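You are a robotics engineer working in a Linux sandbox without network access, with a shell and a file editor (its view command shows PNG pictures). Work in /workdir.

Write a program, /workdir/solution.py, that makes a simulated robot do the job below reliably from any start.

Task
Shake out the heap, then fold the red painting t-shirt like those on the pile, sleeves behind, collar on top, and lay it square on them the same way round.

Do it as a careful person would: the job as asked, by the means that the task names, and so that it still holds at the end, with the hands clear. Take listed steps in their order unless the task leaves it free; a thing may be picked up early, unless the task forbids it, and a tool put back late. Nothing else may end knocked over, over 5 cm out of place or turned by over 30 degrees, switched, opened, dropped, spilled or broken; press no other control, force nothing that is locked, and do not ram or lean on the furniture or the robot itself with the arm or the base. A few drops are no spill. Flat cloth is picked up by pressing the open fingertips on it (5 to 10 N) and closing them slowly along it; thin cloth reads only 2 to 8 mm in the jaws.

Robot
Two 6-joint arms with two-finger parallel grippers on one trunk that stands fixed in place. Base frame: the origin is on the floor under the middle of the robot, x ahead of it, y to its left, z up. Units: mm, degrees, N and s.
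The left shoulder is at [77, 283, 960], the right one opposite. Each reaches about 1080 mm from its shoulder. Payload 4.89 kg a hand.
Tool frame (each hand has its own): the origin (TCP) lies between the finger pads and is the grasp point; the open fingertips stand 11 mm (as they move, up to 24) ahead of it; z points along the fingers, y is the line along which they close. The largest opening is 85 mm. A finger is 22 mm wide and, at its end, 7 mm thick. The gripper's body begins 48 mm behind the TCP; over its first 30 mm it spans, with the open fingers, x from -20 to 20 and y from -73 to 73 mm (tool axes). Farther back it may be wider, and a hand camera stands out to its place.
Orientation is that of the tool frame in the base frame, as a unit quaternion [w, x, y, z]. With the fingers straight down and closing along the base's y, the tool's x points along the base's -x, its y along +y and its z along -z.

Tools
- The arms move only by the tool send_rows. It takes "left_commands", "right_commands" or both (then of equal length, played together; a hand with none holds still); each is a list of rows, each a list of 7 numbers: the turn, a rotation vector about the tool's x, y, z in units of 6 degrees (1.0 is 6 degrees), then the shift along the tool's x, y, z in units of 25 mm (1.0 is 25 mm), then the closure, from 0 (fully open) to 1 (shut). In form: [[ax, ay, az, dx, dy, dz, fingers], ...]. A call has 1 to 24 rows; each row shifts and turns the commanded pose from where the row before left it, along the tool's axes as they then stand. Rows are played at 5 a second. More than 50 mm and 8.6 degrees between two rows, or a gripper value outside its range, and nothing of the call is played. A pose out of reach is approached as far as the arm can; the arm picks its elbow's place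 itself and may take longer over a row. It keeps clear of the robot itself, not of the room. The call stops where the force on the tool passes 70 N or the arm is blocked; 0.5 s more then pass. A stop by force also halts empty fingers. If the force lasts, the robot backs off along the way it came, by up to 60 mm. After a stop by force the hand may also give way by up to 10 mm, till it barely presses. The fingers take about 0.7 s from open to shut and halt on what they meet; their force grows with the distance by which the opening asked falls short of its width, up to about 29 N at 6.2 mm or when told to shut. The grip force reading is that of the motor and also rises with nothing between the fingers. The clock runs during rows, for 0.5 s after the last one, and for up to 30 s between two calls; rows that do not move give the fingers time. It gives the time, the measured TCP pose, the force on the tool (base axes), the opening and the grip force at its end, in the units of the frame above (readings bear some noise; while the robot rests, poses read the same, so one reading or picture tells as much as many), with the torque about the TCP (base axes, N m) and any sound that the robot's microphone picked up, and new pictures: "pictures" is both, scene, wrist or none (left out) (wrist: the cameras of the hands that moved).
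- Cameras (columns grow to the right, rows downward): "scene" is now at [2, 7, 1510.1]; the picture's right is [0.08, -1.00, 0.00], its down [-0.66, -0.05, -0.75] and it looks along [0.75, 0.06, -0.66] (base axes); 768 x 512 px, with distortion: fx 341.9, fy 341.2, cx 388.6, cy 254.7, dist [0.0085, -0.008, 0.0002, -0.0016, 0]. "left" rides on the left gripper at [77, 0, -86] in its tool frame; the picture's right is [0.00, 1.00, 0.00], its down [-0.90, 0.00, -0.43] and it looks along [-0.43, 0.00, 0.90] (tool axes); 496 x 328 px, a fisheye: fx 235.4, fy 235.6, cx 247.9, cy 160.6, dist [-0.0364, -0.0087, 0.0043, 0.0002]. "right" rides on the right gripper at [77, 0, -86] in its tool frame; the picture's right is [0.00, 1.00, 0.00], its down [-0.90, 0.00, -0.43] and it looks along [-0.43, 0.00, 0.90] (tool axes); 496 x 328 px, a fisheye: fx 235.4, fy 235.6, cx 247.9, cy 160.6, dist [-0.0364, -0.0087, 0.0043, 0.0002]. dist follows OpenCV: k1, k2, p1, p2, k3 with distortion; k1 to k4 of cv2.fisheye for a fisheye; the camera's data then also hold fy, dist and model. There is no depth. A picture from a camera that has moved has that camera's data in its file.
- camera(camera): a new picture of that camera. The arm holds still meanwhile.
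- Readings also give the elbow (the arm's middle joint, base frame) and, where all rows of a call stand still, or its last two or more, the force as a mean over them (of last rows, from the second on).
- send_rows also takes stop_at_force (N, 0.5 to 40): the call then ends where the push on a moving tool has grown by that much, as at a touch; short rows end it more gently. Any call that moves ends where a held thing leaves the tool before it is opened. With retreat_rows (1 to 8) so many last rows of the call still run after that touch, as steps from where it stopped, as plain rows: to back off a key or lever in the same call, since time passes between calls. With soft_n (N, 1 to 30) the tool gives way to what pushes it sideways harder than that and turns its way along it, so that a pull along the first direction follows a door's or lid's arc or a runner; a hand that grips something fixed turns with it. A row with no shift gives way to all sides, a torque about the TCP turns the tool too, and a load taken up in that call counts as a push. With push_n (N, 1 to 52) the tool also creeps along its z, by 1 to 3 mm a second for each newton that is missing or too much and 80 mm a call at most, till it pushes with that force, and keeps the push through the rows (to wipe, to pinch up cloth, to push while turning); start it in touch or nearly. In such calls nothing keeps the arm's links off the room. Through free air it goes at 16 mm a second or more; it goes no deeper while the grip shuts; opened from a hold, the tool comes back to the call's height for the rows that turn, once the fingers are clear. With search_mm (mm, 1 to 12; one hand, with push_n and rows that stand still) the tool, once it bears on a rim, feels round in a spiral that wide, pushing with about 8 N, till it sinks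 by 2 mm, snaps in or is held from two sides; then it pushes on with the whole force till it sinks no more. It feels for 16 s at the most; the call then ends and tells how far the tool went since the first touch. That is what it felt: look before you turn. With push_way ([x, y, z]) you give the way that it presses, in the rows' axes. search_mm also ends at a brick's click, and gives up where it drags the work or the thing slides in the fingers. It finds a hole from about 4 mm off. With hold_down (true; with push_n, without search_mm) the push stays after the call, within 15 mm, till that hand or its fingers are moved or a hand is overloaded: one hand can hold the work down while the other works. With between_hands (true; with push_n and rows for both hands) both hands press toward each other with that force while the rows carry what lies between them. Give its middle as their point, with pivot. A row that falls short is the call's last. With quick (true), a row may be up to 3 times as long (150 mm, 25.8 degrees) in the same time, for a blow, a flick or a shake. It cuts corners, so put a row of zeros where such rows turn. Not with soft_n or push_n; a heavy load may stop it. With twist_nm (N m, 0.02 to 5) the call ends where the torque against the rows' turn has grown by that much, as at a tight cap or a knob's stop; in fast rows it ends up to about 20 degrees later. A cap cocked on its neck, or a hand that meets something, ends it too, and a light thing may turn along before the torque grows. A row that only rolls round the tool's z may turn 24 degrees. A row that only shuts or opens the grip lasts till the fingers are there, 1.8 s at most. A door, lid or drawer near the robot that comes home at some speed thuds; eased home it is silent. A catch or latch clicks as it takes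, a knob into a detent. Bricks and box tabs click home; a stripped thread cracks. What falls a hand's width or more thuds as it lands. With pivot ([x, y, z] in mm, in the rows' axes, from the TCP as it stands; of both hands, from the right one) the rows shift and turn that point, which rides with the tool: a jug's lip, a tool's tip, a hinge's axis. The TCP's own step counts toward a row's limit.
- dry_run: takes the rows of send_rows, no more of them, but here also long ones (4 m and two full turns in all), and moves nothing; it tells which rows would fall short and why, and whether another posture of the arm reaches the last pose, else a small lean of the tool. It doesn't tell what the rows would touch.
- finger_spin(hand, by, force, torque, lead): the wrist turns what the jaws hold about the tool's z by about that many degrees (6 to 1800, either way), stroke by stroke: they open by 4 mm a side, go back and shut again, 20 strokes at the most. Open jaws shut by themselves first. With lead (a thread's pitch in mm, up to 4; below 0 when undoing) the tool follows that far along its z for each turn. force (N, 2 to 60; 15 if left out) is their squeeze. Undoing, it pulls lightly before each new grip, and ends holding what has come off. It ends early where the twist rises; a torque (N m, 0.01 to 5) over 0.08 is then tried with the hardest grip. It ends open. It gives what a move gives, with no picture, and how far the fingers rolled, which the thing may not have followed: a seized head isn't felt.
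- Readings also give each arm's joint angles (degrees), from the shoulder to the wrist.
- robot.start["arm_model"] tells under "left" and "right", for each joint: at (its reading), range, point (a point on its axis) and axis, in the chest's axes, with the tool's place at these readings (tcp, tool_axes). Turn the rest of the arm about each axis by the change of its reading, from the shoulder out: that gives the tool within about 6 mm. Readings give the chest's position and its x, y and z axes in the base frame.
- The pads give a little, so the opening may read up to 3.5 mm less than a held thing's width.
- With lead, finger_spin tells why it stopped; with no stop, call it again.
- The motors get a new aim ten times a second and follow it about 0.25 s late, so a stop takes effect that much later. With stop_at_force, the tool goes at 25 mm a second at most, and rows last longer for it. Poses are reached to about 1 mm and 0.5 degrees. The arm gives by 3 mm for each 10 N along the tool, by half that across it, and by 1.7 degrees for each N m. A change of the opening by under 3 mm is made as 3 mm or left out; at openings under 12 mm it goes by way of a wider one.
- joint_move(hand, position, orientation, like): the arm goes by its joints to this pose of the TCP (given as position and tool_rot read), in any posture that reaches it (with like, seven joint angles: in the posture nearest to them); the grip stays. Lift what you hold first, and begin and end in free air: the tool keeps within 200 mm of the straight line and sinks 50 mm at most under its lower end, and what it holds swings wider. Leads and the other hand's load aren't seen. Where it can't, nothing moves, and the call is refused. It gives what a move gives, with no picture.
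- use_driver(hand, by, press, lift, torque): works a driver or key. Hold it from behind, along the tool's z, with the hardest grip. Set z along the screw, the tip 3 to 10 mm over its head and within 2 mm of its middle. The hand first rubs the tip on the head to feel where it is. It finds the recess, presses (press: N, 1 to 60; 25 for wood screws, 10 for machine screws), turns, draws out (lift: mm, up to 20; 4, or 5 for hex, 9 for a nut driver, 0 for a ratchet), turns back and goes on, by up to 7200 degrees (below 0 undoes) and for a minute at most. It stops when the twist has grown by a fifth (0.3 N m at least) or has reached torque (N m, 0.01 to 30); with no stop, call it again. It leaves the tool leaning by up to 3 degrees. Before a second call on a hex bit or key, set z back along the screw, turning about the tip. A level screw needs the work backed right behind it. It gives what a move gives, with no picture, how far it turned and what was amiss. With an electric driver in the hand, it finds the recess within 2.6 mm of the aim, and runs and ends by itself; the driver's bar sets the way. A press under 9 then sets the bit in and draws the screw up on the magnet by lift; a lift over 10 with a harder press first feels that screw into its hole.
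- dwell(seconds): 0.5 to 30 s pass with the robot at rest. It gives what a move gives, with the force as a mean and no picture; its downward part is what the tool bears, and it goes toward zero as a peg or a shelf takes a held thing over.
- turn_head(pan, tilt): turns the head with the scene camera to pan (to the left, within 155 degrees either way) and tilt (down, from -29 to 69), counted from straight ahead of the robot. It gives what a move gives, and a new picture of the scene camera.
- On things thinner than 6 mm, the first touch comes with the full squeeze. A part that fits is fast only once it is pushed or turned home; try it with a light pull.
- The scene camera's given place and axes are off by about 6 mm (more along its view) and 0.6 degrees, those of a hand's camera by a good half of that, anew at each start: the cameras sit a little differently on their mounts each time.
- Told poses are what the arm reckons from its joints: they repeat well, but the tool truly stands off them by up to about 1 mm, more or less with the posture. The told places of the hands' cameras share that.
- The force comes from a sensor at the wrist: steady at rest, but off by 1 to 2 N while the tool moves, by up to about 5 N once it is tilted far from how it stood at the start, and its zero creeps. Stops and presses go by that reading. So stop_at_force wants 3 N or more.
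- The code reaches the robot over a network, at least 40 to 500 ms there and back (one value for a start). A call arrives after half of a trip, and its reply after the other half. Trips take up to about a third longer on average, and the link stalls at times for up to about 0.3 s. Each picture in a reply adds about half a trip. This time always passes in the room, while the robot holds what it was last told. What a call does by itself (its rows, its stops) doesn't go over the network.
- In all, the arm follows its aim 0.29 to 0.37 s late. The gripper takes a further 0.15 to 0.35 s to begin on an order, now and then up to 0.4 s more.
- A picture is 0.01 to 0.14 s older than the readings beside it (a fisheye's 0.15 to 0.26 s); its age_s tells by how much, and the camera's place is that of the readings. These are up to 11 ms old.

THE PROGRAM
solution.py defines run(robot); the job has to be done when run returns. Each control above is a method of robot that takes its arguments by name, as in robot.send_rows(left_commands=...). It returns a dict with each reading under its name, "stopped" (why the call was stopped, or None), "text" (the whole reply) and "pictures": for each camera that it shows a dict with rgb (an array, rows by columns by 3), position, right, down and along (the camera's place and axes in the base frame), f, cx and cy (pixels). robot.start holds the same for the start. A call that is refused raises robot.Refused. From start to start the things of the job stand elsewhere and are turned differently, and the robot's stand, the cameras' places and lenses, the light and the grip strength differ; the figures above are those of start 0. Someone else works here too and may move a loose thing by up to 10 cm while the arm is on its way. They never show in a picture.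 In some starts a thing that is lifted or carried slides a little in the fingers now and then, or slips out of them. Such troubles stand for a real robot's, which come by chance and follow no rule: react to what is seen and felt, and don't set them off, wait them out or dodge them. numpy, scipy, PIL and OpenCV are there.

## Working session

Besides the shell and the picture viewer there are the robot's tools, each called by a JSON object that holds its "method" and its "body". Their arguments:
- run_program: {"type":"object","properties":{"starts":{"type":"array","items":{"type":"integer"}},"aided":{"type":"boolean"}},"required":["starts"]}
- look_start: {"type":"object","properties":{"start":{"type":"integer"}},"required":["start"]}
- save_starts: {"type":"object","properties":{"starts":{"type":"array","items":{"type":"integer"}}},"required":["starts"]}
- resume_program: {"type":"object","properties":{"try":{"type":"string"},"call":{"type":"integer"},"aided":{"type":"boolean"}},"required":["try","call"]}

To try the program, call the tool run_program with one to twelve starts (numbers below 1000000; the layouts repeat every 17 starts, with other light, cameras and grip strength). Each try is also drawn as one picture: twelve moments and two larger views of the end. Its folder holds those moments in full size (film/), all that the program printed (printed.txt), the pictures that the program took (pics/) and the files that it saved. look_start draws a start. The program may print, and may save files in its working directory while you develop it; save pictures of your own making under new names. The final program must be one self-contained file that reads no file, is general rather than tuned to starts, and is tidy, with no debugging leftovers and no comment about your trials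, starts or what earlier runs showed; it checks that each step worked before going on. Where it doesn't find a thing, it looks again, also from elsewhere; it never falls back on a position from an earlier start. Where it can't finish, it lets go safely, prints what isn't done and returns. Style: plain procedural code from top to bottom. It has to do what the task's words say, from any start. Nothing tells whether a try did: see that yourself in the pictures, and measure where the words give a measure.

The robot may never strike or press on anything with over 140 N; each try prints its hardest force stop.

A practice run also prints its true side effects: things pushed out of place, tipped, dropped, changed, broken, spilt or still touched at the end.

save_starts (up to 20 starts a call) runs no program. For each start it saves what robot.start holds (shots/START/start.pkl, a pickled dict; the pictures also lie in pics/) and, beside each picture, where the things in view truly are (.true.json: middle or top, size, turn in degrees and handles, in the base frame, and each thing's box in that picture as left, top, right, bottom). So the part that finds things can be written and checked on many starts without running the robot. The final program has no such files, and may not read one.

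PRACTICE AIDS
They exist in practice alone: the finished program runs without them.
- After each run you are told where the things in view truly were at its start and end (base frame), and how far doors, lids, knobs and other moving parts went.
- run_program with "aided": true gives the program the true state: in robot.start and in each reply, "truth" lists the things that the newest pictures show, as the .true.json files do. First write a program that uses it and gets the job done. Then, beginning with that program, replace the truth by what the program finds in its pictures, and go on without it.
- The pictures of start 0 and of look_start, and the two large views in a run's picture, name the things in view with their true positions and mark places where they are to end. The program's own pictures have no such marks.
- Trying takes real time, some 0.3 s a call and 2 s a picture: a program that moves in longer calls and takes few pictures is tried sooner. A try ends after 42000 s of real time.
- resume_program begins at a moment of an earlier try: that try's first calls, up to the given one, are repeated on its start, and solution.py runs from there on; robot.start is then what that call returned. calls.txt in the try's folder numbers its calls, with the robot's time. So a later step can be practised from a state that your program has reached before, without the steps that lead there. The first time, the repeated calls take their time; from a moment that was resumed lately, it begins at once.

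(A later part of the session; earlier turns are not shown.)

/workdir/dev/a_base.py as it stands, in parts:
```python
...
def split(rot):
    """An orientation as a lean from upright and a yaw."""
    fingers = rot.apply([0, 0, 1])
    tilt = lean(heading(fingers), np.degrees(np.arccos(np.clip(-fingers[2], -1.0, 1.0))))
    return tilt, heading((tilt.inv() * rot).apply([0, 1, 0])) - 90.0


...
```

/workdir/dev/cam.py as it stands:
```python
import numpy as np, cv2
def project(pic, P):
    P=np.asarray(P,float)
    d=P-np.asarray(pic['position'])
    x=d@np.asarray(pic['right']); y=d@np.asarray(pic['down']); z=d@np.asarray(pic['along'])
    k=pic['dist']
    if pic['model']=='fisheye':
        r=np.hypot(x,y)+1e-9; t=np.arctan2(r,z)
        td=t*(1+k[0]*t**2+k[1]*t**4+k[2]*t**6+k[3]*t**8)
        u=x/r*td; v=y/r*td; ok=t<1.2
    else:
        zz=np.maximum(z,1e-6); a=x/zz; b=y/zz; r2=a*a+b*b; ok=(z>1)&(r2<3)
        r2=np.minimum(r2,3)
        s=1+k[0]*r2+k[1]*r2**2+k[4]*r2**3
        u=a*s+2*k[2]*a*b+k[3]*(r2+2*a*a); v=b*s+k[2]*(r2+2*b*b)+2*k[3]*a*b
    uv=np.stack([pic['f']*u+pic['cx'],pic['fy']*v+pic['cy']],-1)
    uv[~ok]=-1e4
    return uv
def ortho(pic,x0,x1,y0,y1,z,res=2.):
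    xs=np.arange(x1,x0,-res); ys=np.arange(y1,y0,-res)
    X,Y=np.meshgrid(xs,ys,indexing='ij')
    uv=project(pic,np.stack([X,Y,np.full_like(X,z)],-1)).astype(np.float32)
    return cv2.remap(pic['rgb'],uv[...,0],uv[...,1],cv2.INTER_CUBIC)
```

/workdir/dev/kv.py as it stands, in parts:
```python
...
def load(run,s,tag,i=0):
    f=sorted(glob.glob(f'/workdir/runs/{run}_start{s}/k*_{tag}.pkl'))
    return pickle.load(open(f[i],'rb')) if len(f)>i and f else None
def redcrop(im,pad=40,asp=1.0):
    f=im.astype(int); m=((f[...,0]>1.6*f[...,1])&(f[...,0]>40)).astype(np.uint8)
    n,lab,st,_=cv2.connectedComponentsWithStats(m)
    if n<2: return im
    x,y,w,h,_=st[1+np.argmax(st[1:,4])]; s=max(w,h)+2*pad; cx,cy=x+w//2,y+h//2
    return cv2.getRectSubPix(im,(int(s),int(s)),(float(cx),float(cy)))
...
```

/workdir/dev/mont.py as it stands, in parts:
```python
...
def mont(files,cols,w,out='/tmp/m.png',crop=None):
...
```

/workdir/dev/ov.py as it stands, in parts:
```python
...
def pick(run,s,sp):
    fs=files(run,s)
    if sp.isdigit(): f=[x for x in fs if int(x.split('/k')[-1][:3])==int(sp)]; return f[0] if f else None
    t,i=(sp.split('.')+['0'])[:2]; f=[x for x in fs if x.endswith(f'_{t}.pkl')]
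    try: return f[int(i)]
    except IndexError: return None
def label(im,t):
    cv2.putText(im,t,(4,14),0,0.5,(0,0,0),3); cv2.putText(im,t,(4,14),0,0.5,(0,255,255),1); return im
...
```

```bash
cd /workdir/runs; for s in 69 75 77 78 84; do echo == $s; grep -E '^#[0-9]+ [a-zA-Z]+ send1P' -B3 012_start$s/log.txt | grep '^#' | awk '{printf "%s %s %s r%s s%s ", $1,$2,$3,$5,$7; for(i=8;i<=NF;i++) printf "%s ",$i; print ""}' | grep -B1 'send1P' | grep -v '^--' | sed -E 's/\[-?[0-9]+, -?[0-9]+, (-?[0-9]+)\]/\1/g' | cut -c1-100 | paste - - | awk '{print $2, "|", $6,$7,$9,$10,$11,$13, "->", $19,$20,$21,$22,$23,$24,$25,$26}'; done
```

```text
== 69
heap | l:26 g60.0 F1 r:270 g85.1 F0 -> l:29 g7.6 f20.1 F7 r:270 g85.1 f0.0 F0
rope | l:30 g50.4 F-1 r:30 g50.4 F1 -> l:28 g5.3 f5.4 F10 r:30 g5.5 f25.7 F6
diag | l:30 g50.4 F-1 r:30 g50.4 F2 -> l:29 g4.8 f4.3 F8 r:32 g7.6 f22.5 F7
sleeves | l:28 g45.3 F0 r:29 g45.3 F0 -> l:28 g4.4 f25.8 F7 r:29 g3.2 f25.6 F7
sleeveR | l:28 g44.9 F0 r:272 g85.1 F0 -> l:29 g4.8 f17.3 F6 r:272 g85.1 f0.0 F0
hemR | l:29 g45.3 F0 r:270 g85.1 F0 -> l:29 g4.4 f25.8 F7 r:270 g85.1 f0.1 F0
sleeveL | l:28 g45.3 F0 r:268 g85.1 F0 -> l:28 g4.4 f25.8 F5 r:268 g85.1 f0.0 F0
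hemL | l:28 g45.3 F0 r:268 g85.1 F0 -> l:28 g3.2 f26.0 F6 r:268 g85.1 f0.1 F0
half | l:33 g52.0 F-1 r:33 g52.4 F0 -> l:32 g2.3 f26.0 F6 r:32 g3.7 f25.4 F7
draw | l:38 g54.7 F-1 r:39 g55.2 F0 -> l:34 g8.7 f15.9 F8 r:36 g8.5 f24.6 F8
== 75
heap | l:27 g60.0 F0 r:271 g85.2 F0 -> l:29 g8.0 f14.7 F7 r:271 g85.2 f0.1 F0
rope | l:31 g50.3 F0 r:30 g50.3 F0 -> l:28 g2.0 f23.2 F7 r:31 g7.7 f13.0 F8
diag | l:30 g50.3 F0 r:30 g50.3 F1 -> l:28 g4.4 f22.8 F7 r:32 g8.0 f15.4 F8
sleeves | l:28 g45.2 F0 r:28 g44.9 F0 -> l:28 g3.6 f22.6 F7 r:28 g3.6 f22.6 F8
sleeveR | l:28 g40.0 F2 r:272 g85.2 F0 -> l:29 g3.6 f10.1 F7 r:272 g85.2 f0.2 F0
hemR | l:28 g45.2 F0 r:268 g85.2 F0 -> l:28 g4.1 f3.0 F7 r:269 g85.2 f0.0 F0
sleeveL | l:28 g40.0 F1 r:270 g85.2 F0 -> l:29 g4.1 f22.5 F7 r:270 g85.2 f0.1 F0
hemL | l:27 g45.2 F0 r:271 g85.2 F0 -> l:28 g2.7 f22.8 F6 r:271 g85.2 f0.1 F0
half | l:33 g52.4 F0 r:32 g52.4 F0 -> l:31 g2.0 f22.7 F8 r:31 g6.5 f10.4 F7
draw | l:39 g54.7 F0 r:39 g55.3 F1 -> l:34 g8.0 f15.8 F7 r:36 g8.8 f20.9 F7
== 77
heap | l:28 g60.5 F0 r:269 g85.2 F0 -> l:31 g7.2 f29.4 F8 r:270 g85.2 f0.1 F0
rope | l:30 g50.5 F0 r:30 g50.0 F0 -> l:29 g4.0 f14.1 F6 r:27 g0.0 f34.9 F7
rope | l:29 g4.0 F7 r:27 g62.0 F1 -> l:29 g4.0 f13.7 F6 r:28 g5.2 f4.1 F8
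diag | l:30 g50.5 F-1 r:30 g50.5 F1 -> l:29 g4.0 f7.2 F6 r:26 g1.5 f42.6 F6
sleeves | l:28 g45.2 F0 r:28 g45.2 F0 -> l:29 g3.5 f35.4 F7 r:29 g3.2 f42.4 F6
sleeveR | l:300 g85.2 F-1 r:29 g40.5 F4 -> l:300 g85.2 f0.0 F-1 r:30 g4.0 f42.6 F6
hemR | l:299 g85.2 F-1 r:28 g45.2 F0 -> l:299 g85.2 f0.1 F0 r:29 g4.0 f39.6 F6
sleeveL | l:299 g85.2 F-1 r:29 g40.5 F1 -> l:299 g85.2 f0.1 F-1 r:31 g3.5 f42.9 F7
hemL | l:298 g85.2 F-1 r:28 g44.8 F0 -> l:298 g85.2 f0.0 F-1 r:29 g3.5 f43.0 F7
half | l:32 g52.5 F0 r:33 g52.0 F-1 -> l:31 g2.0 f43.3 F7 r:31 g6.5 f11.2 F7
draw | l:39 g54.8 F-1 r:38 g55.2 F0 -> l:36 g6.8 f42.8 F6 r:38 g6.0 f34.5 F6
== 78
heap | l:27 g60.5 F1 r:270 g85.3 F0 -> l:30 g8.1 f13.7 F7 r:270 g85.3 f0.0 F0
rope | l:27 g60.5 F2 r:267 g85.3 F0 -> l:31 g7.3 f15.0 F7 r:267 g85.3 f0.1 F0
rope | l:31 g50.5 F0 r:30 g50.0 F0 -> l:29 g3.2 f7.9 F8 r:28 g7.3 f25.0 F7
diag | l:30 g50.5 F-1 r:30 g50.0 F0 -> l:29 g4.9 f8.1 F7 r:27 g1.6 f31.9 F7
sleeves | l:28 g45.1 F1 r:29 g45.1 F0 -> l:29 g3.5 f31.8 F5 r:29 g45.1 f0.1 F0
sleeves | l:29 g3.5 F5 r:30 g3.5 F8 -> l:28 g45.1 f0.1 F0 r:271 g85.3 f0.1 F0
sleeveR | l:29 g6.8 F6 r:271 g85.3 F0 -> l:27 g44.8 f0.0 F1 r:270 g85.3 f0.1 F0
hemR | l:29 g3.2 F6 r:270 g85.3 F0 -> l:28 g45.1 f0.0 F1 r:270 g85.3 f0.1 F0
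sleeveL | l:29 g5.9 F7 r:270 g85.3 F0 -> l:27 g45.1 f0.1 F1 r:269 g85.3 f0.0 F0
hemL | l:28 g3.2 F8 r:269 g85.3 F0 -> l:33 g52.4 f0.0 F-1 r:33 g52.4 f0.0 F1
half | l:31 g0.0 F8 r:31 g4.1 F7 -> l:30 g64.0 f0.1 F-1 r:31 g4.1 f32.0 F7
half | l:31 g3.2 F10 r:31 g4.1 F7 -> l:38 g59.9 f0.1 F-1 r:38 g60.5 f0.1 F1
draw | l:35 g6.8 F8 r:36 g8.4 F6 ->        
== 84
heap | l:27 g60.4 F1 r:270 g85.2 F0 -> l:29 g7.2 f19.1 F7 r:270 g85.2 f0.1 F0
rope | l:29 g50.4 F0 r:30 g50.4 F2 -> l:29 g4.4 f9.2 F8 r:31 g7.2 f12.5 F6
diag | l:30 g50.0 F1 r:32 g50.8 F7 -> l:29 g2.8 f30.9 F7 r:34 g8.0 f15.3 F7
sleeves | l:28 g45.2 F1 r:28 g45.2 F1 -> l:28 g3.6 f30.4 F7 r:29 g3.2 f30.4 F6
sleeveR | l:28 g45.2 F1 r:268 g85.2 F0 -> l:28 g4.0 f30.8 F8 r:268 g85.2 f0.0 F0
hemR | l:27 g44.8 F1 r:273 g85.2 F0 -> l:28 g4.8 f31.3 F7 r:273 g85.2 f0.1 F0
sleeveL | l:28 g45.2 F2 r:273 g85.2 F0 -> l:29 g4.8 f31.4 F6 r:273 g85.2 f0.0 F0
hemL | l:28 g45.2 F1 r:270 g85.2 F0 -> l:29 g2.8 f30.2 F7 r:270 g85.2 f0.1 F0
half | l:34 g52.4 F1 r:32 g52.4 F1 -> l:32 g2.4 f30.8 F6 r:31 g2.8 f31.2 F6
draw | l:39 g55.2 F2 r:38 g55.2 F1 -> l:35 g9.2 f29.9 F7 r:38 g7.2 f26.5 F7
```

```bash
cd /workdir/runs; grep -h 'STOP' 00[3-9]*/log.txt 01*/log.txt | sed 's/.*STOP //; s/row [0-9]*/row N/' | cut -c1-110 | sort | uniq -c | sort -rn | head; echo; grep -H '^shift' 008*/log.txt 011*/log.txt 012*/log.txt | grep -v goal | awk '{ if ($4>0.1 || $2*$2+$3*$3>200) print }' | head -30; grep -h '^shift' 011*/log.txt 012*/log.txt | grep -v goal | wc -l; ls 012_start77; cat 012_start77/printed.txt | head; grep -l -i 'slip' */log.txt
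```

```text
     59 stopped in row N (left hand): the force on the tool changed by as much as was asked; the commanded pose now li
      2 stopped in row N (left hand): the force on the tool passed its limit at 70 N (the readings are from after the 
      2 stopped in row N (left hand): the arm was blocked (arm near the other arm); the commanded pose is now the meas
      1 stopped in row N (left hand): the held thing left the tool; the commanded pose is now the measured one stopped

008_start17/log.txt:shift 6.0 0.0 0.108
008_start17/log.txt:shift 2.0 -6.0 0.151
008_start19/log.txt:shift 12.0 -2.0 0.109
008_start23/log.txt:shift 0.0 -4.0 0.152
008_start24/log.txt:shift 0.0 0.0 0.174
008_start24/log.txt:shift 0.0 -16.0 0.042
008_start26/log.txt:shift 2.0 -2.0 0.183
008_start28/log.txt:shift 10.0 -6.0 0.103
008_start28/log.txt:shift 14.0 6.0 0.043
008_start30/log.txt:shift -10.0 -12.0 0.022
008_start30/log.txt:shift 0.0 0.0 0.314
008_start35/log.txt:shift 2.0 -14.0 0.173
008_start39/log.txt:shift 4.0 -6.0 0.171
008_start39/log.txt:shift -4.0 -14.0 0.026
008_start39/log.txt:shift 2.0 16.0 0.036
008_start39/log.txt:shift 16.0 6.0 0.063
011_start51/log.txt:shift 12.0 6.0 0.124
011_start53/log.txt:shift 12.0 10.0 0.111
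011_start55/log.txt:shift 8.0 8.0 0.149
011_start55/log.txt:shift 4.0 16.0 0.097
011_start55/log.txt:shift -6.0 16.0 0.061
011_start55/log.txt:shift 6.0 -6.0 0.173
011_start56/log.txt:shift 10.0 16.0 0.07
011_start56/log.txt:shift 4.0 10.0 0.108
011_start56/log.txt:shift 6.0 10.0 0.108
011_start57/log.txt:shift 0.0 -2.0 0.109
011_start57/log.txt:shift 2.0 14.0 0.108
011_start60/log.txt:shift 6.0 16.0 0.147
011_start61/log.txt:shift 14.0 16.0 0.199
011_start62/log.txt:shift 2.0 -6.0 0.102
294
calls.txt
film
film.png
k002_start.pkl
k007_start.pkl
k008_heap.pkl
k009_heap.pkl
k014_rope.pkl
k015_rope.pkl
k018_rope.pkl
k022_diag.pkl
k023_diag.pkl
k026_swing.pkl
k027_swing.pkl
k028_swing.pkl
k029_swing.pkl
k030_swing.pkl
k031_swing.pkl
k032_swing.pkl
k033_swing.pkl
k034_swing.pkl
k035_swing.pkl
k036_sleeves.pkl
k037_sleeves.pkl
k040_flat.pkl
k042_flat.pkl
k043_sleeveR.pkl
k046_sleeveR.pkl
k047_hemR.pkl
k050_hemR.pkl
k051_sleeveL.pkl
k054_sleeveL.pkl
k055_hemL.pkl
k058_hemL.pkl
k059_half.pkl
k062_half.pkl
k063_fetch.pkl
k064_fetch.pkl
k065_fetch.pkl
k066_draw.pkl
k069_draw.pkl
k070_laid.pkl
k071_fin.pkl
k073_return.pkl
k074_return.pkl
k075_return.pkl
k076_return.pkl
k077_fin.pkl
log.txt
pics
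printed.txt
solution.py
final off -7 4 turn 0 size 241 x 227 fill 0.94
final off -7 4 turn 0 size 244 x 226 fill 0.94
```

```bash
cd /workdir/runs; grep -H -B4 -A3 'held thing left' */log.txt | cut -c1-220 | head -20; echo; grep -H -B3 '^shift 0.0 0.0 0.314' 008_start30/log.txt | cut -c1-200; echo; for f in 011*/log.txt 012*/log.txt; do awk -v f=$f '/^#/{tag=$2} /^shift/ && !/goal/ {print tag, ($2*$2+$3*$3)^0.5, $4}' $f; done | awk '{n[$1]++; s[$1]+=$2; m[$1]+=$3; if($3>x[$1])x[$1]=$3; if($2>y[$1])y[$1]=$2} END{for(k in n) printf "%s n=%d shift mean %.1f max %.0f misfit mean %.3f max %.3f\n",k,n[k],s[k]/n[k],y[k],m[k]/n[k],x[k]}'; cat 012_start77/calls.txt | head -5
```

```text
009_start28/log.txt-   T [[303, 117, 3], [340, 176, 3], [459, 174, 3], [388, 125, 3]] neck [375, 139, 78] open 0.17 top 105.0
009_start28/log.txt-#8 start send1 real 66 sim 21.5 l:[94, 307, 18] g85.3 f0.0 F[0, 1, 0] r:[127, -538, 270] g85.3 f0.0 F[0, 0, 0]  
009_start28/log.txt-#9 start send24 real 93 sim 27.0 l:[160, 559, 26] g87.6 f3.0 F[-4, -7, 14] r:[127, -539, 270] g85.3 f0.1 F[0, 0, 0]  
009_start28/log.txt-   T [[303, 117, 3], [340, 176, 3], [459, 174, 3], [388, 125, 3]] neck [375, 139, 78] open 0.17 top 105.0
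009_start28/log.txt:#10 start send6 real 98 sim 28.5 l:[147, 536, 116] g85.3 f0.0 F[0, 1, -1] r:[127, -539, 270] g85.3 f0.1 F[0, 0, 0] STOP stopped in row 3 (left hand): the held thing left the tool; the commanded pose i
009_start28/log.txt-   T [[303, 117, 3], [340, 176, 3], [459, 174, 3], [388, 125, 3]] neck [375, 139, 78] open 0.17 top 105.0
009_start28/log.txt-Traceback (most recent call last):
009_start28/log.txt-  File "solution.py", line 962, in dev_run
--
009_start28/log.txt-  File "solution.py", line 225, in move
009_start28/log.txt-    return play(paths, **options)
009_start28/log.txt-  File "solution.py", line 252, in play
009_start28/log.txt-    raise Trouble('a move was stopped: %s' % reply['stopped'])
009_start28/log.txt:<run_path>.Trouble: a move was stopped: stopped in row 3 (left hand): the held thing left the tool; the commanded pose is now the measured one
009_start28/log.txt-
009_start28/log.txt-#11 fail came0 real 99 sim 28.5 l:[147, 536, 116] g85.3 f0.0 F[0, 1, -1] r:[127, -539, 270] g85.3 f0.1 F[0, 0, 0]  taken
009_start28/log.txt-   T [[303, 117, 3], [340, 176, 3], [459, 174, 3], [388, 125, 3]] neck [375, 139, 78] open 0.17 top 105.0

008_start30/log.txt-pose left [ 84. 447.] aside, lean (0.0, 0)
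008_start30/log.txt-#43 sideL send7 real 4129 sim 128.0 l:[85, 446, 138] g45.2 f0.0 F[0, 0, 0] r:[-7, -588, 269] g85.2 f0.0 F[1, 1, 0]  
008_start30/log.txt-   T [[94, 175, 3], [134, 337, 15], [203, 265, 7], [207, 227, 28]] neck [297, 270, 4] open 0.33 top 64.0
008_start30/log.txt:shift 0.0 0.0 0.314

sleeveL n=17 shift mean 6.0 max 16 misfit mean 0.025 max 0.062
sleeves n=34 shift mean 5.2 max 16 misfit mean 0.040 max 0.654
flat n=6 shift mean 4.5 max 10 misfit mean 0.066 max 0.102
half n=39 shift mean 3.8 max 8 misfit mean 0.024 max 0.071
draw n=34 shift mean 6.3 max 16 misfit mean 0.043 max 0.195
hemR n=17 shift mean 6.4 max 13 misfit mean 0.035 max 0.093
sleeveR n=17 shift mean 8.9 max 17 misfit mean 0.040 max 0.108
diag n=35 shift mean 9.5 max 23 misfit mean 0.061 max 0.302
rope n=54 shift mean 11.0 max 21 misfit mean 0.075 max 0.286
heap n=24 shift mean 5.0 max 9 misfit mean 0.047 max 0.109
hemL n=17 shift mean 6.7 max 16 misfit mean 0.025 max 0.086
1 1.8 s send_rows
2 3.7 s send_rows
3 6.3 s send_rows
4 8.5 s send_rows
5 10.5 s send_rows
```

```bash
cd /workdir/runs; for s in 69 75 77 78 84; do echo == $s; grep -E -A3 '^#[0-9]+ (half send2.|laid|fin)' 012_start$s/log.txt | grep -E '^   T' | cut -c1-150 | uniq; done; python3 - <<'E'
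import pickle,glob
r=pickle.load(open(sorted(glob.glob('/workdir/runs/012_start77/k*_fin.pkl'))[-1],'rb'))
for o in r['truth']: print(o)
E
grep -H -B4 -A3 '0.654' 01[12]*/log.txt | cut -c1-200
```

```text
== 69
   T [[617, 243, 17], [601, 153, 12], [541, 138, 13], [612, 305, 12]] neck [683, 188, 4] open 0.31 top 40.0
   T [[321, 268, 59], [299, 199, 55], [241, 174, 53], [325, 327, 53]] neck [375, 227, 44] open 0.31 top 81.0
   T [[281, 781, 59], [290, 708, 56], [248, 661, 53], [260, 835, 53]] neck [348, 766, 43] open 0.31 top 81.0
== 75
   T [[583, 257, 14], [558, 191, 16], [568, 207, 7], [564, 347, 3]] neck [649, 226, 4] open 0.35 top 43.0
   T [[293, 234, 55], [267, 178, 58], [266, 189, 50], [278, 321, 43]] neck [332, 200, 24] open 0.33 top 76.0
   T [[299, 734, 55], [274, 677, 57], [272, 689, 50], [284, 821, 43]] neck [339, 699, 24] open 0.32 top 76.0
== 77
   T [[622, 319, 16], [616, 266, 11], [596, 267, 18], [546, 386, 14]] neck [671, 306, 4] open 0.3 top 37.0
   T [[316, 285, 57], [305, 225, 51], [282, 232, 61], [263, 354, 52]] neck [366, 279, 45] open 0.31 top 82.0
   T [[237, 684, 57], [205, 633, 51], [185, 648, 61], [218, 767, 52]] neck [281, 658, 45] open 0.31 top 81.0
== 78
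   T [[460, 246, 11], [438, 185, 13], [424, 116, 7], [456, 242, 14]] neck [528, 201, 8] open 0.31 top 42.0
   T [[161, 263, 53], [125, 215, 56], [119, 147, 51], [152, 256, 52]] neck [207, 222, 24] open 0.3 top 79.0
   T [[268, 657, 53], [225, 615, 56], [209, 549, 51], [259, 651, 52]] neck [309, 606, 24] open 0.3 top 79.0
== 84
   T [[598, 186, 15], [593, 158, 16], [483, 95, 6], [606, 292, 3]] neck [658, 168, 4] open 0.31 top 42.0
   T [[288, 287, 55], [298, 251, 57], [186, 216, 20], [322, 392, 44]] neck [358, 277, 43] open 0.3 top 80.0
   T [[215, 751, 55], [225, 715, 56], [116, 689, 16], [253, 854, 44]] neck [285, 737, 42] open 0.3 top 80.0
{'name': 'red painting t-shirt', 'centre': [401.0, 299.0, 794.0], 'corners': [[262.0, 243.0, 787.0], [479.0, 150.0, 791.0], [545.0, 365.0, 772.0], [344.0, 436.0, 799.0]], 'top_z': 819.0, 'own_corners': [[480.0, 283.0, 795.0], [448.0, 232.0, 789.0], [428.0, 247.0, 799.0], [460.0, 366.0, 790.0]], 'lies_open': 0.31, 'neck': [524.0, 257.0, 783.0]}
{'name': 'folded painting t-shirt', 'centre': [420.0, 288.0, 771.0], 'size': [215.0, 244.0, 21.0], 'yaw': -109.0, 'tilt': 0, 'foot_top_z': [761.0, 781.0]}
{'name': 'folded painting t-shirt', 'centre': [427.0, 284.0, 750.0], 'size': [215.0, 244.0, 21.0], 'yaw': -111.0, 'tilt': 0, 'foot_top_z': [738.0, 762.0]}
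011_start64/log.txt-pose right [341. 115.] aside, lean (-45.0, 48)
011_start64/log.txt-#23 sleeves send4 real 3137 sim 78.7 l:[319, 394, 138] g45.2 f0.0 F[0, 0, 0] r:[279, 41, 102] g45.2 f0.0 F[-1, 0, -3]  
011_start64/log.txt-   T [[284, 384, 5], [347, 102, 5], [-4, 93, 17], [23, 482, 16]] neck [96, 216, 26] open 0.67 top 45.0
011_start64/log.txt-shift 2.0 -6.0 0.1
011_start64/log.txt:shift 0.0 0.0 0.654
011_start64/log.txt-#24 sleeves send4 real 3162 sim 80.3 l:[321, 387, 30] g45.6 f1.0 F[1, 0, 4] r:[331, 103, 29] g45.2 f0.1 F[-1, 0, -3]  
011_start64/log.txt-#25 sleeves send1P real 3276 sim 83.2 l:[321, 387, 32] g4.4 f23.0 F[1, 0, 8] r:[331, 103, 29] g45.2 f0.1 F[-1, 0, -2]  
011_start64/log.txt-#26 sleeves send1P real 3445 sim 86.6 l:[321, 387, 32] g4.4 f22.6 F[1, 0, 7] r:[331, 104, 27] g4.0 f22.9 F[-4, 1, 8]  
```

```bash
cd /workdir/dev; python3 - <<'E'
import ov,kv,pickle,cv2,mont,numpy as np
ims=[]
for s in (69,77):
    for sp,cam in (('start.-1','left'),('half.-1','left'),('laid.0','left'),('return.-1','left'),('draw.-1','scene'),('fin.-1','scene')):
        r=pickle.load(open(ov.pick('012',s,sp),'rb')); im=r['pictures'][cam]['rgb']
        im=kv.redcrop(im,30) if not sp.startswith('start') else im[0:240,128:368]
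        ims.append(ov.label(cv2.resize(im[:,:,::-1],(600,600),interpolation=cv2.INTER_CUBIC),f'{s} {sp}'))
mont.mont(ims,3,600)
E
```

```text
(no output)
```

View /tmp/m.png

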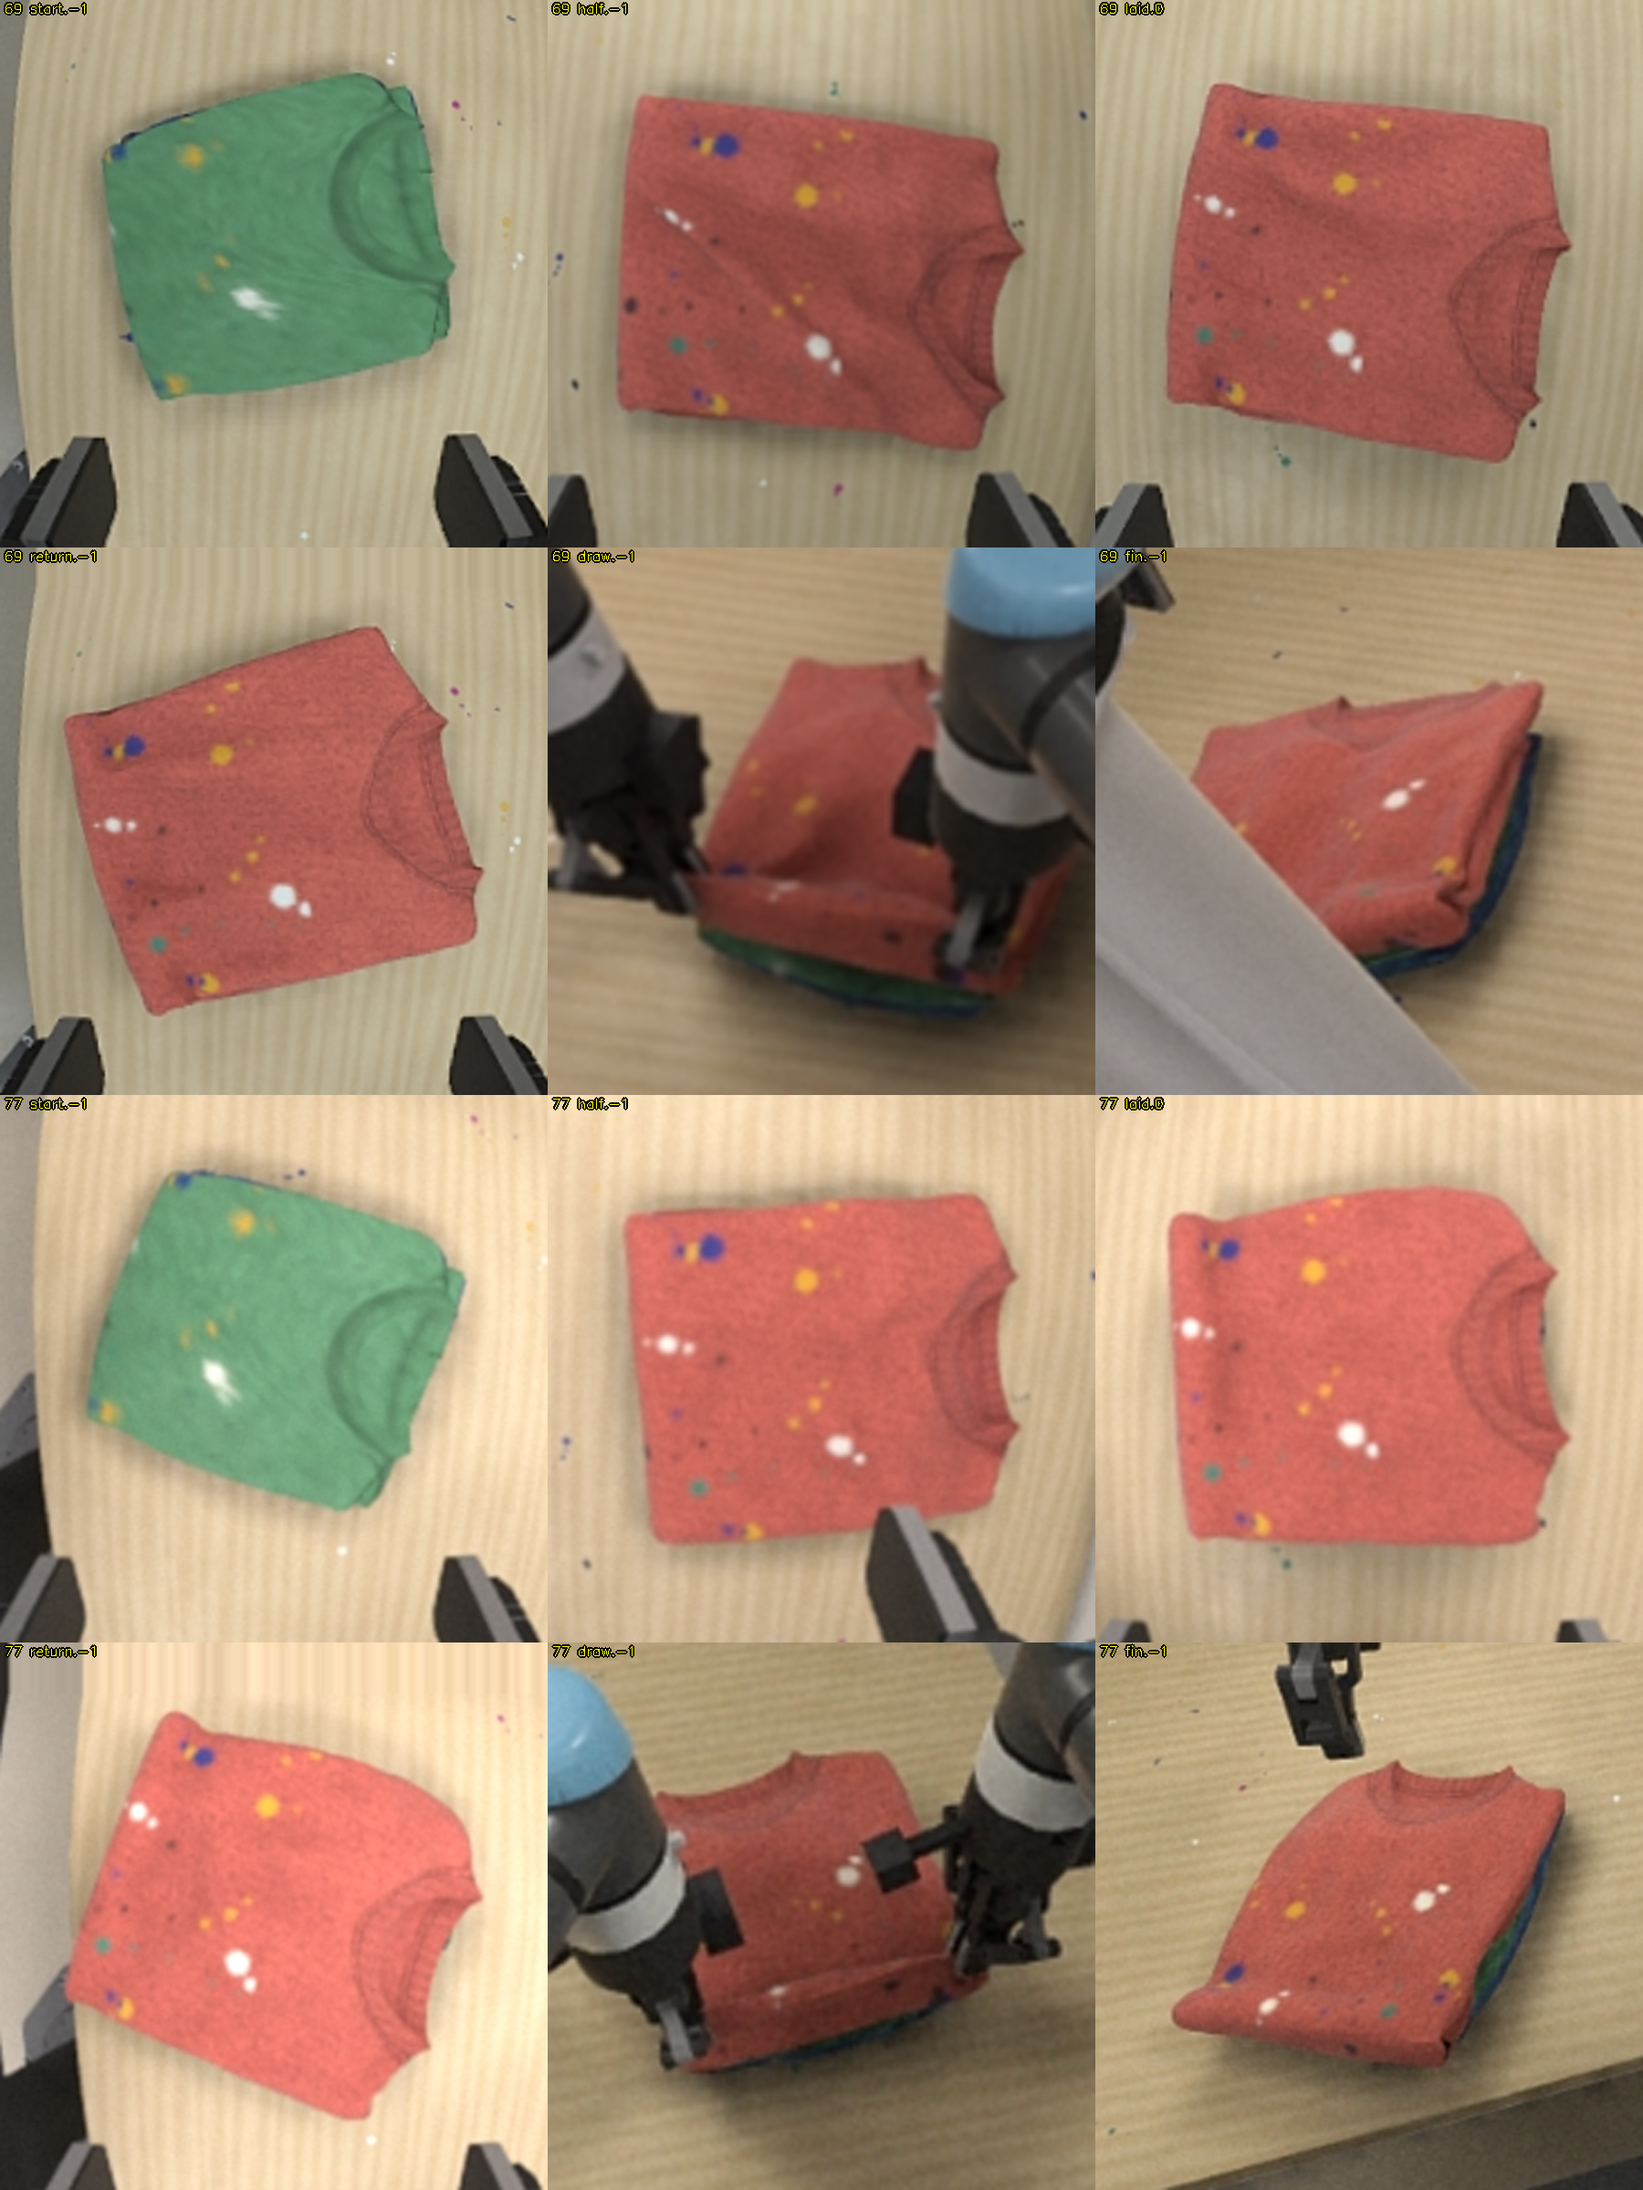

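```bash
cd /workdir/dev; cat > tips.py <<'E'
import sys,glob,re,pickle,numpy as np,ov
run=sys.argv[1]
for d in sorted(glob.glob(f'/workdir/runs/{run}_start*')):
    s=d.split('start')[-1]; 
    try: L=open(d+'/log.txt').read()
    except: continue
    m=re.search(r'shape strip \[(.*?)\] (\S+)',L)
    if not m: continue
    o=np.array(m.group(1).split(),float); a=np.radians(float(m.group(2))); A=np.array([np.cos(a),np.sin(a)]); B=np.array([-A[1],A[0]])
    out=[]
    for tag in ('flat','hemL','half','laid'):
        x=re.findall(r'#\d+ %s .*\n   T (\[\[.*\]\]) neck (\[.*?\])'%tag,L)
        if not x: continue
        K=np.array(eval(x[-1][0]),float); n=np.array(eval(x[-1][1]),float)
        out.append(tag+' '+' '.join('(%d,%d,%d)'%((k[:2]-n[:2])@A,(k[:2]-n[:2])@B,k[2]) for k in K[2:]))
    print(s,' | '.join(out))
E
python3 tips.py 012; python3 tips.py 011; python3 - <<'E'
import ov,kv,pickle,cv2,mont,numpy as np
ims=[]
for s in (84,69,77,78):
    for sp,cam in (('flat.-1','right'),('sleeveR.0',None),('hemL.-1','right'),('half.0','right')):
        r=pickle.load(open(ov.pick('012',s,sp),'rb')); im=r['pictures'][cam or list(r['pictures'])[0]]['rgb'] if cam else [p for h,p in r['pictures'].items()][0]['rgb']
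        ims.append(ov.label(cv2.resize(im[:,:,::-1],(496,328),interpolation=cv2.INTER_CUBIC),f'{s} {sp}'))
mont.mont(ims,4,496)
E
```

```text
69 flat (105,-169,3) (108,163,3) | hemL (101,-40,19) (105,97,18) | half (-132,-71,13) (-88,104,12) | laid (-123,-73,53) (-65,90,53)
75 flat (112,-208,3) (119,167,3) | hemL (123,-28,9) (107,79,28) | half (-78,-26,7) (-96,112,3) | laid (-64,-17,50) (-65,115,43)
77 flat (110,-170,6) (118,163,3) | hemL (106,-62,16) (103,72,19) | half (-75,-39,18) (-125,80,14) | laid (-84,-47,61) (-103,75,52)
78 flat (123,-227,3) (115,169,3) | hemL (107,-65,23) (108,40,18) | half (-90,-99,7) (-77,30,14) | laid (-76,-87,51) (-59,25,52)
84 flat (97,-175,3) (93,169,3) | hemL (74,-33,22) (98,73,12) | half (-132,-135,6) (-96,93,3) | laid (-134,-123,20) (-78,91,44)
51 flat (135,-152,3) (133,151,3) | hemL (133,-44,23) (124,47,19) | half (-127,-77,22) (-144,67,30) | laid (-117,-83,52) (-100,59,56)
53 flat (109,-209,4) (105,139,4) | hemL (126,-14,19) (104,42,15) | half (-127,-59,11) (-129,35,18) | laid (-125,-40,52) (-117,55,59)
55 flat (109,-181,3) (150,180,3) | hemL (105,-33,17) (165,23,31) | half (-71,-44,12) (-176,0,8) | laid (-57,-55,52) (-122,-7,48)
56 flat (115,-188,10) (98,162,3) | hemL (110,-35,27) (103,41,17) | half (-101,-52,11) (-156,58,28)
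57 flat (112,-172,3) (142,133,3) | hemL (122,-46,25) (135,71,23) | half (-101,-43,7) (-125,35,7) | laid (-92,-31,48) (-95,49,53)
59 flat (100,-143,3) (119,140,3) | hemL (90,-21,11) (156,121,3) | half (90,-31,11) (162,118,3)
60 flat (97,-161,3) (111,171,3) | hemL (100,-15,11) (114,54,20) | half (-56,-23,27) (-50,79,11) | laid (-96,-32,67) (-61,73,52)
61 flat (103,-258,9) (164,113,3) | hemL (104,4,29) (152,58,21) | half (-77,-60,10) (-153,51,25) | laid (-55,-65,49) (-140,42,63)
62 flat (97,-144,3) (125,141,3) | hemL (97,-42,11) (122,69,18) | half (-118,-82,42) (-140,62,15)
64 flat (138,-127,4) (139,135,4) | hemL (131,-70,22) (131,70,12) | half (-99,-75,24) (-112,74,30) | laid (-103,-124,56) (-127,37,60)
65 flat (112,-197,3) (110,153,3) | hemL (119,-35,11) (118,43,19) | half (-152,-96,22) (-145,64,17) | laid (-146,-114,60) (-135,49,60)
67 flat (133,-166,3) (104,166,3) | hemL (133,-28,25) (100,45,16) | half (-140,-76,11) (-135,56,13) | laid (-132,-70,53) (-126,61,53)
```

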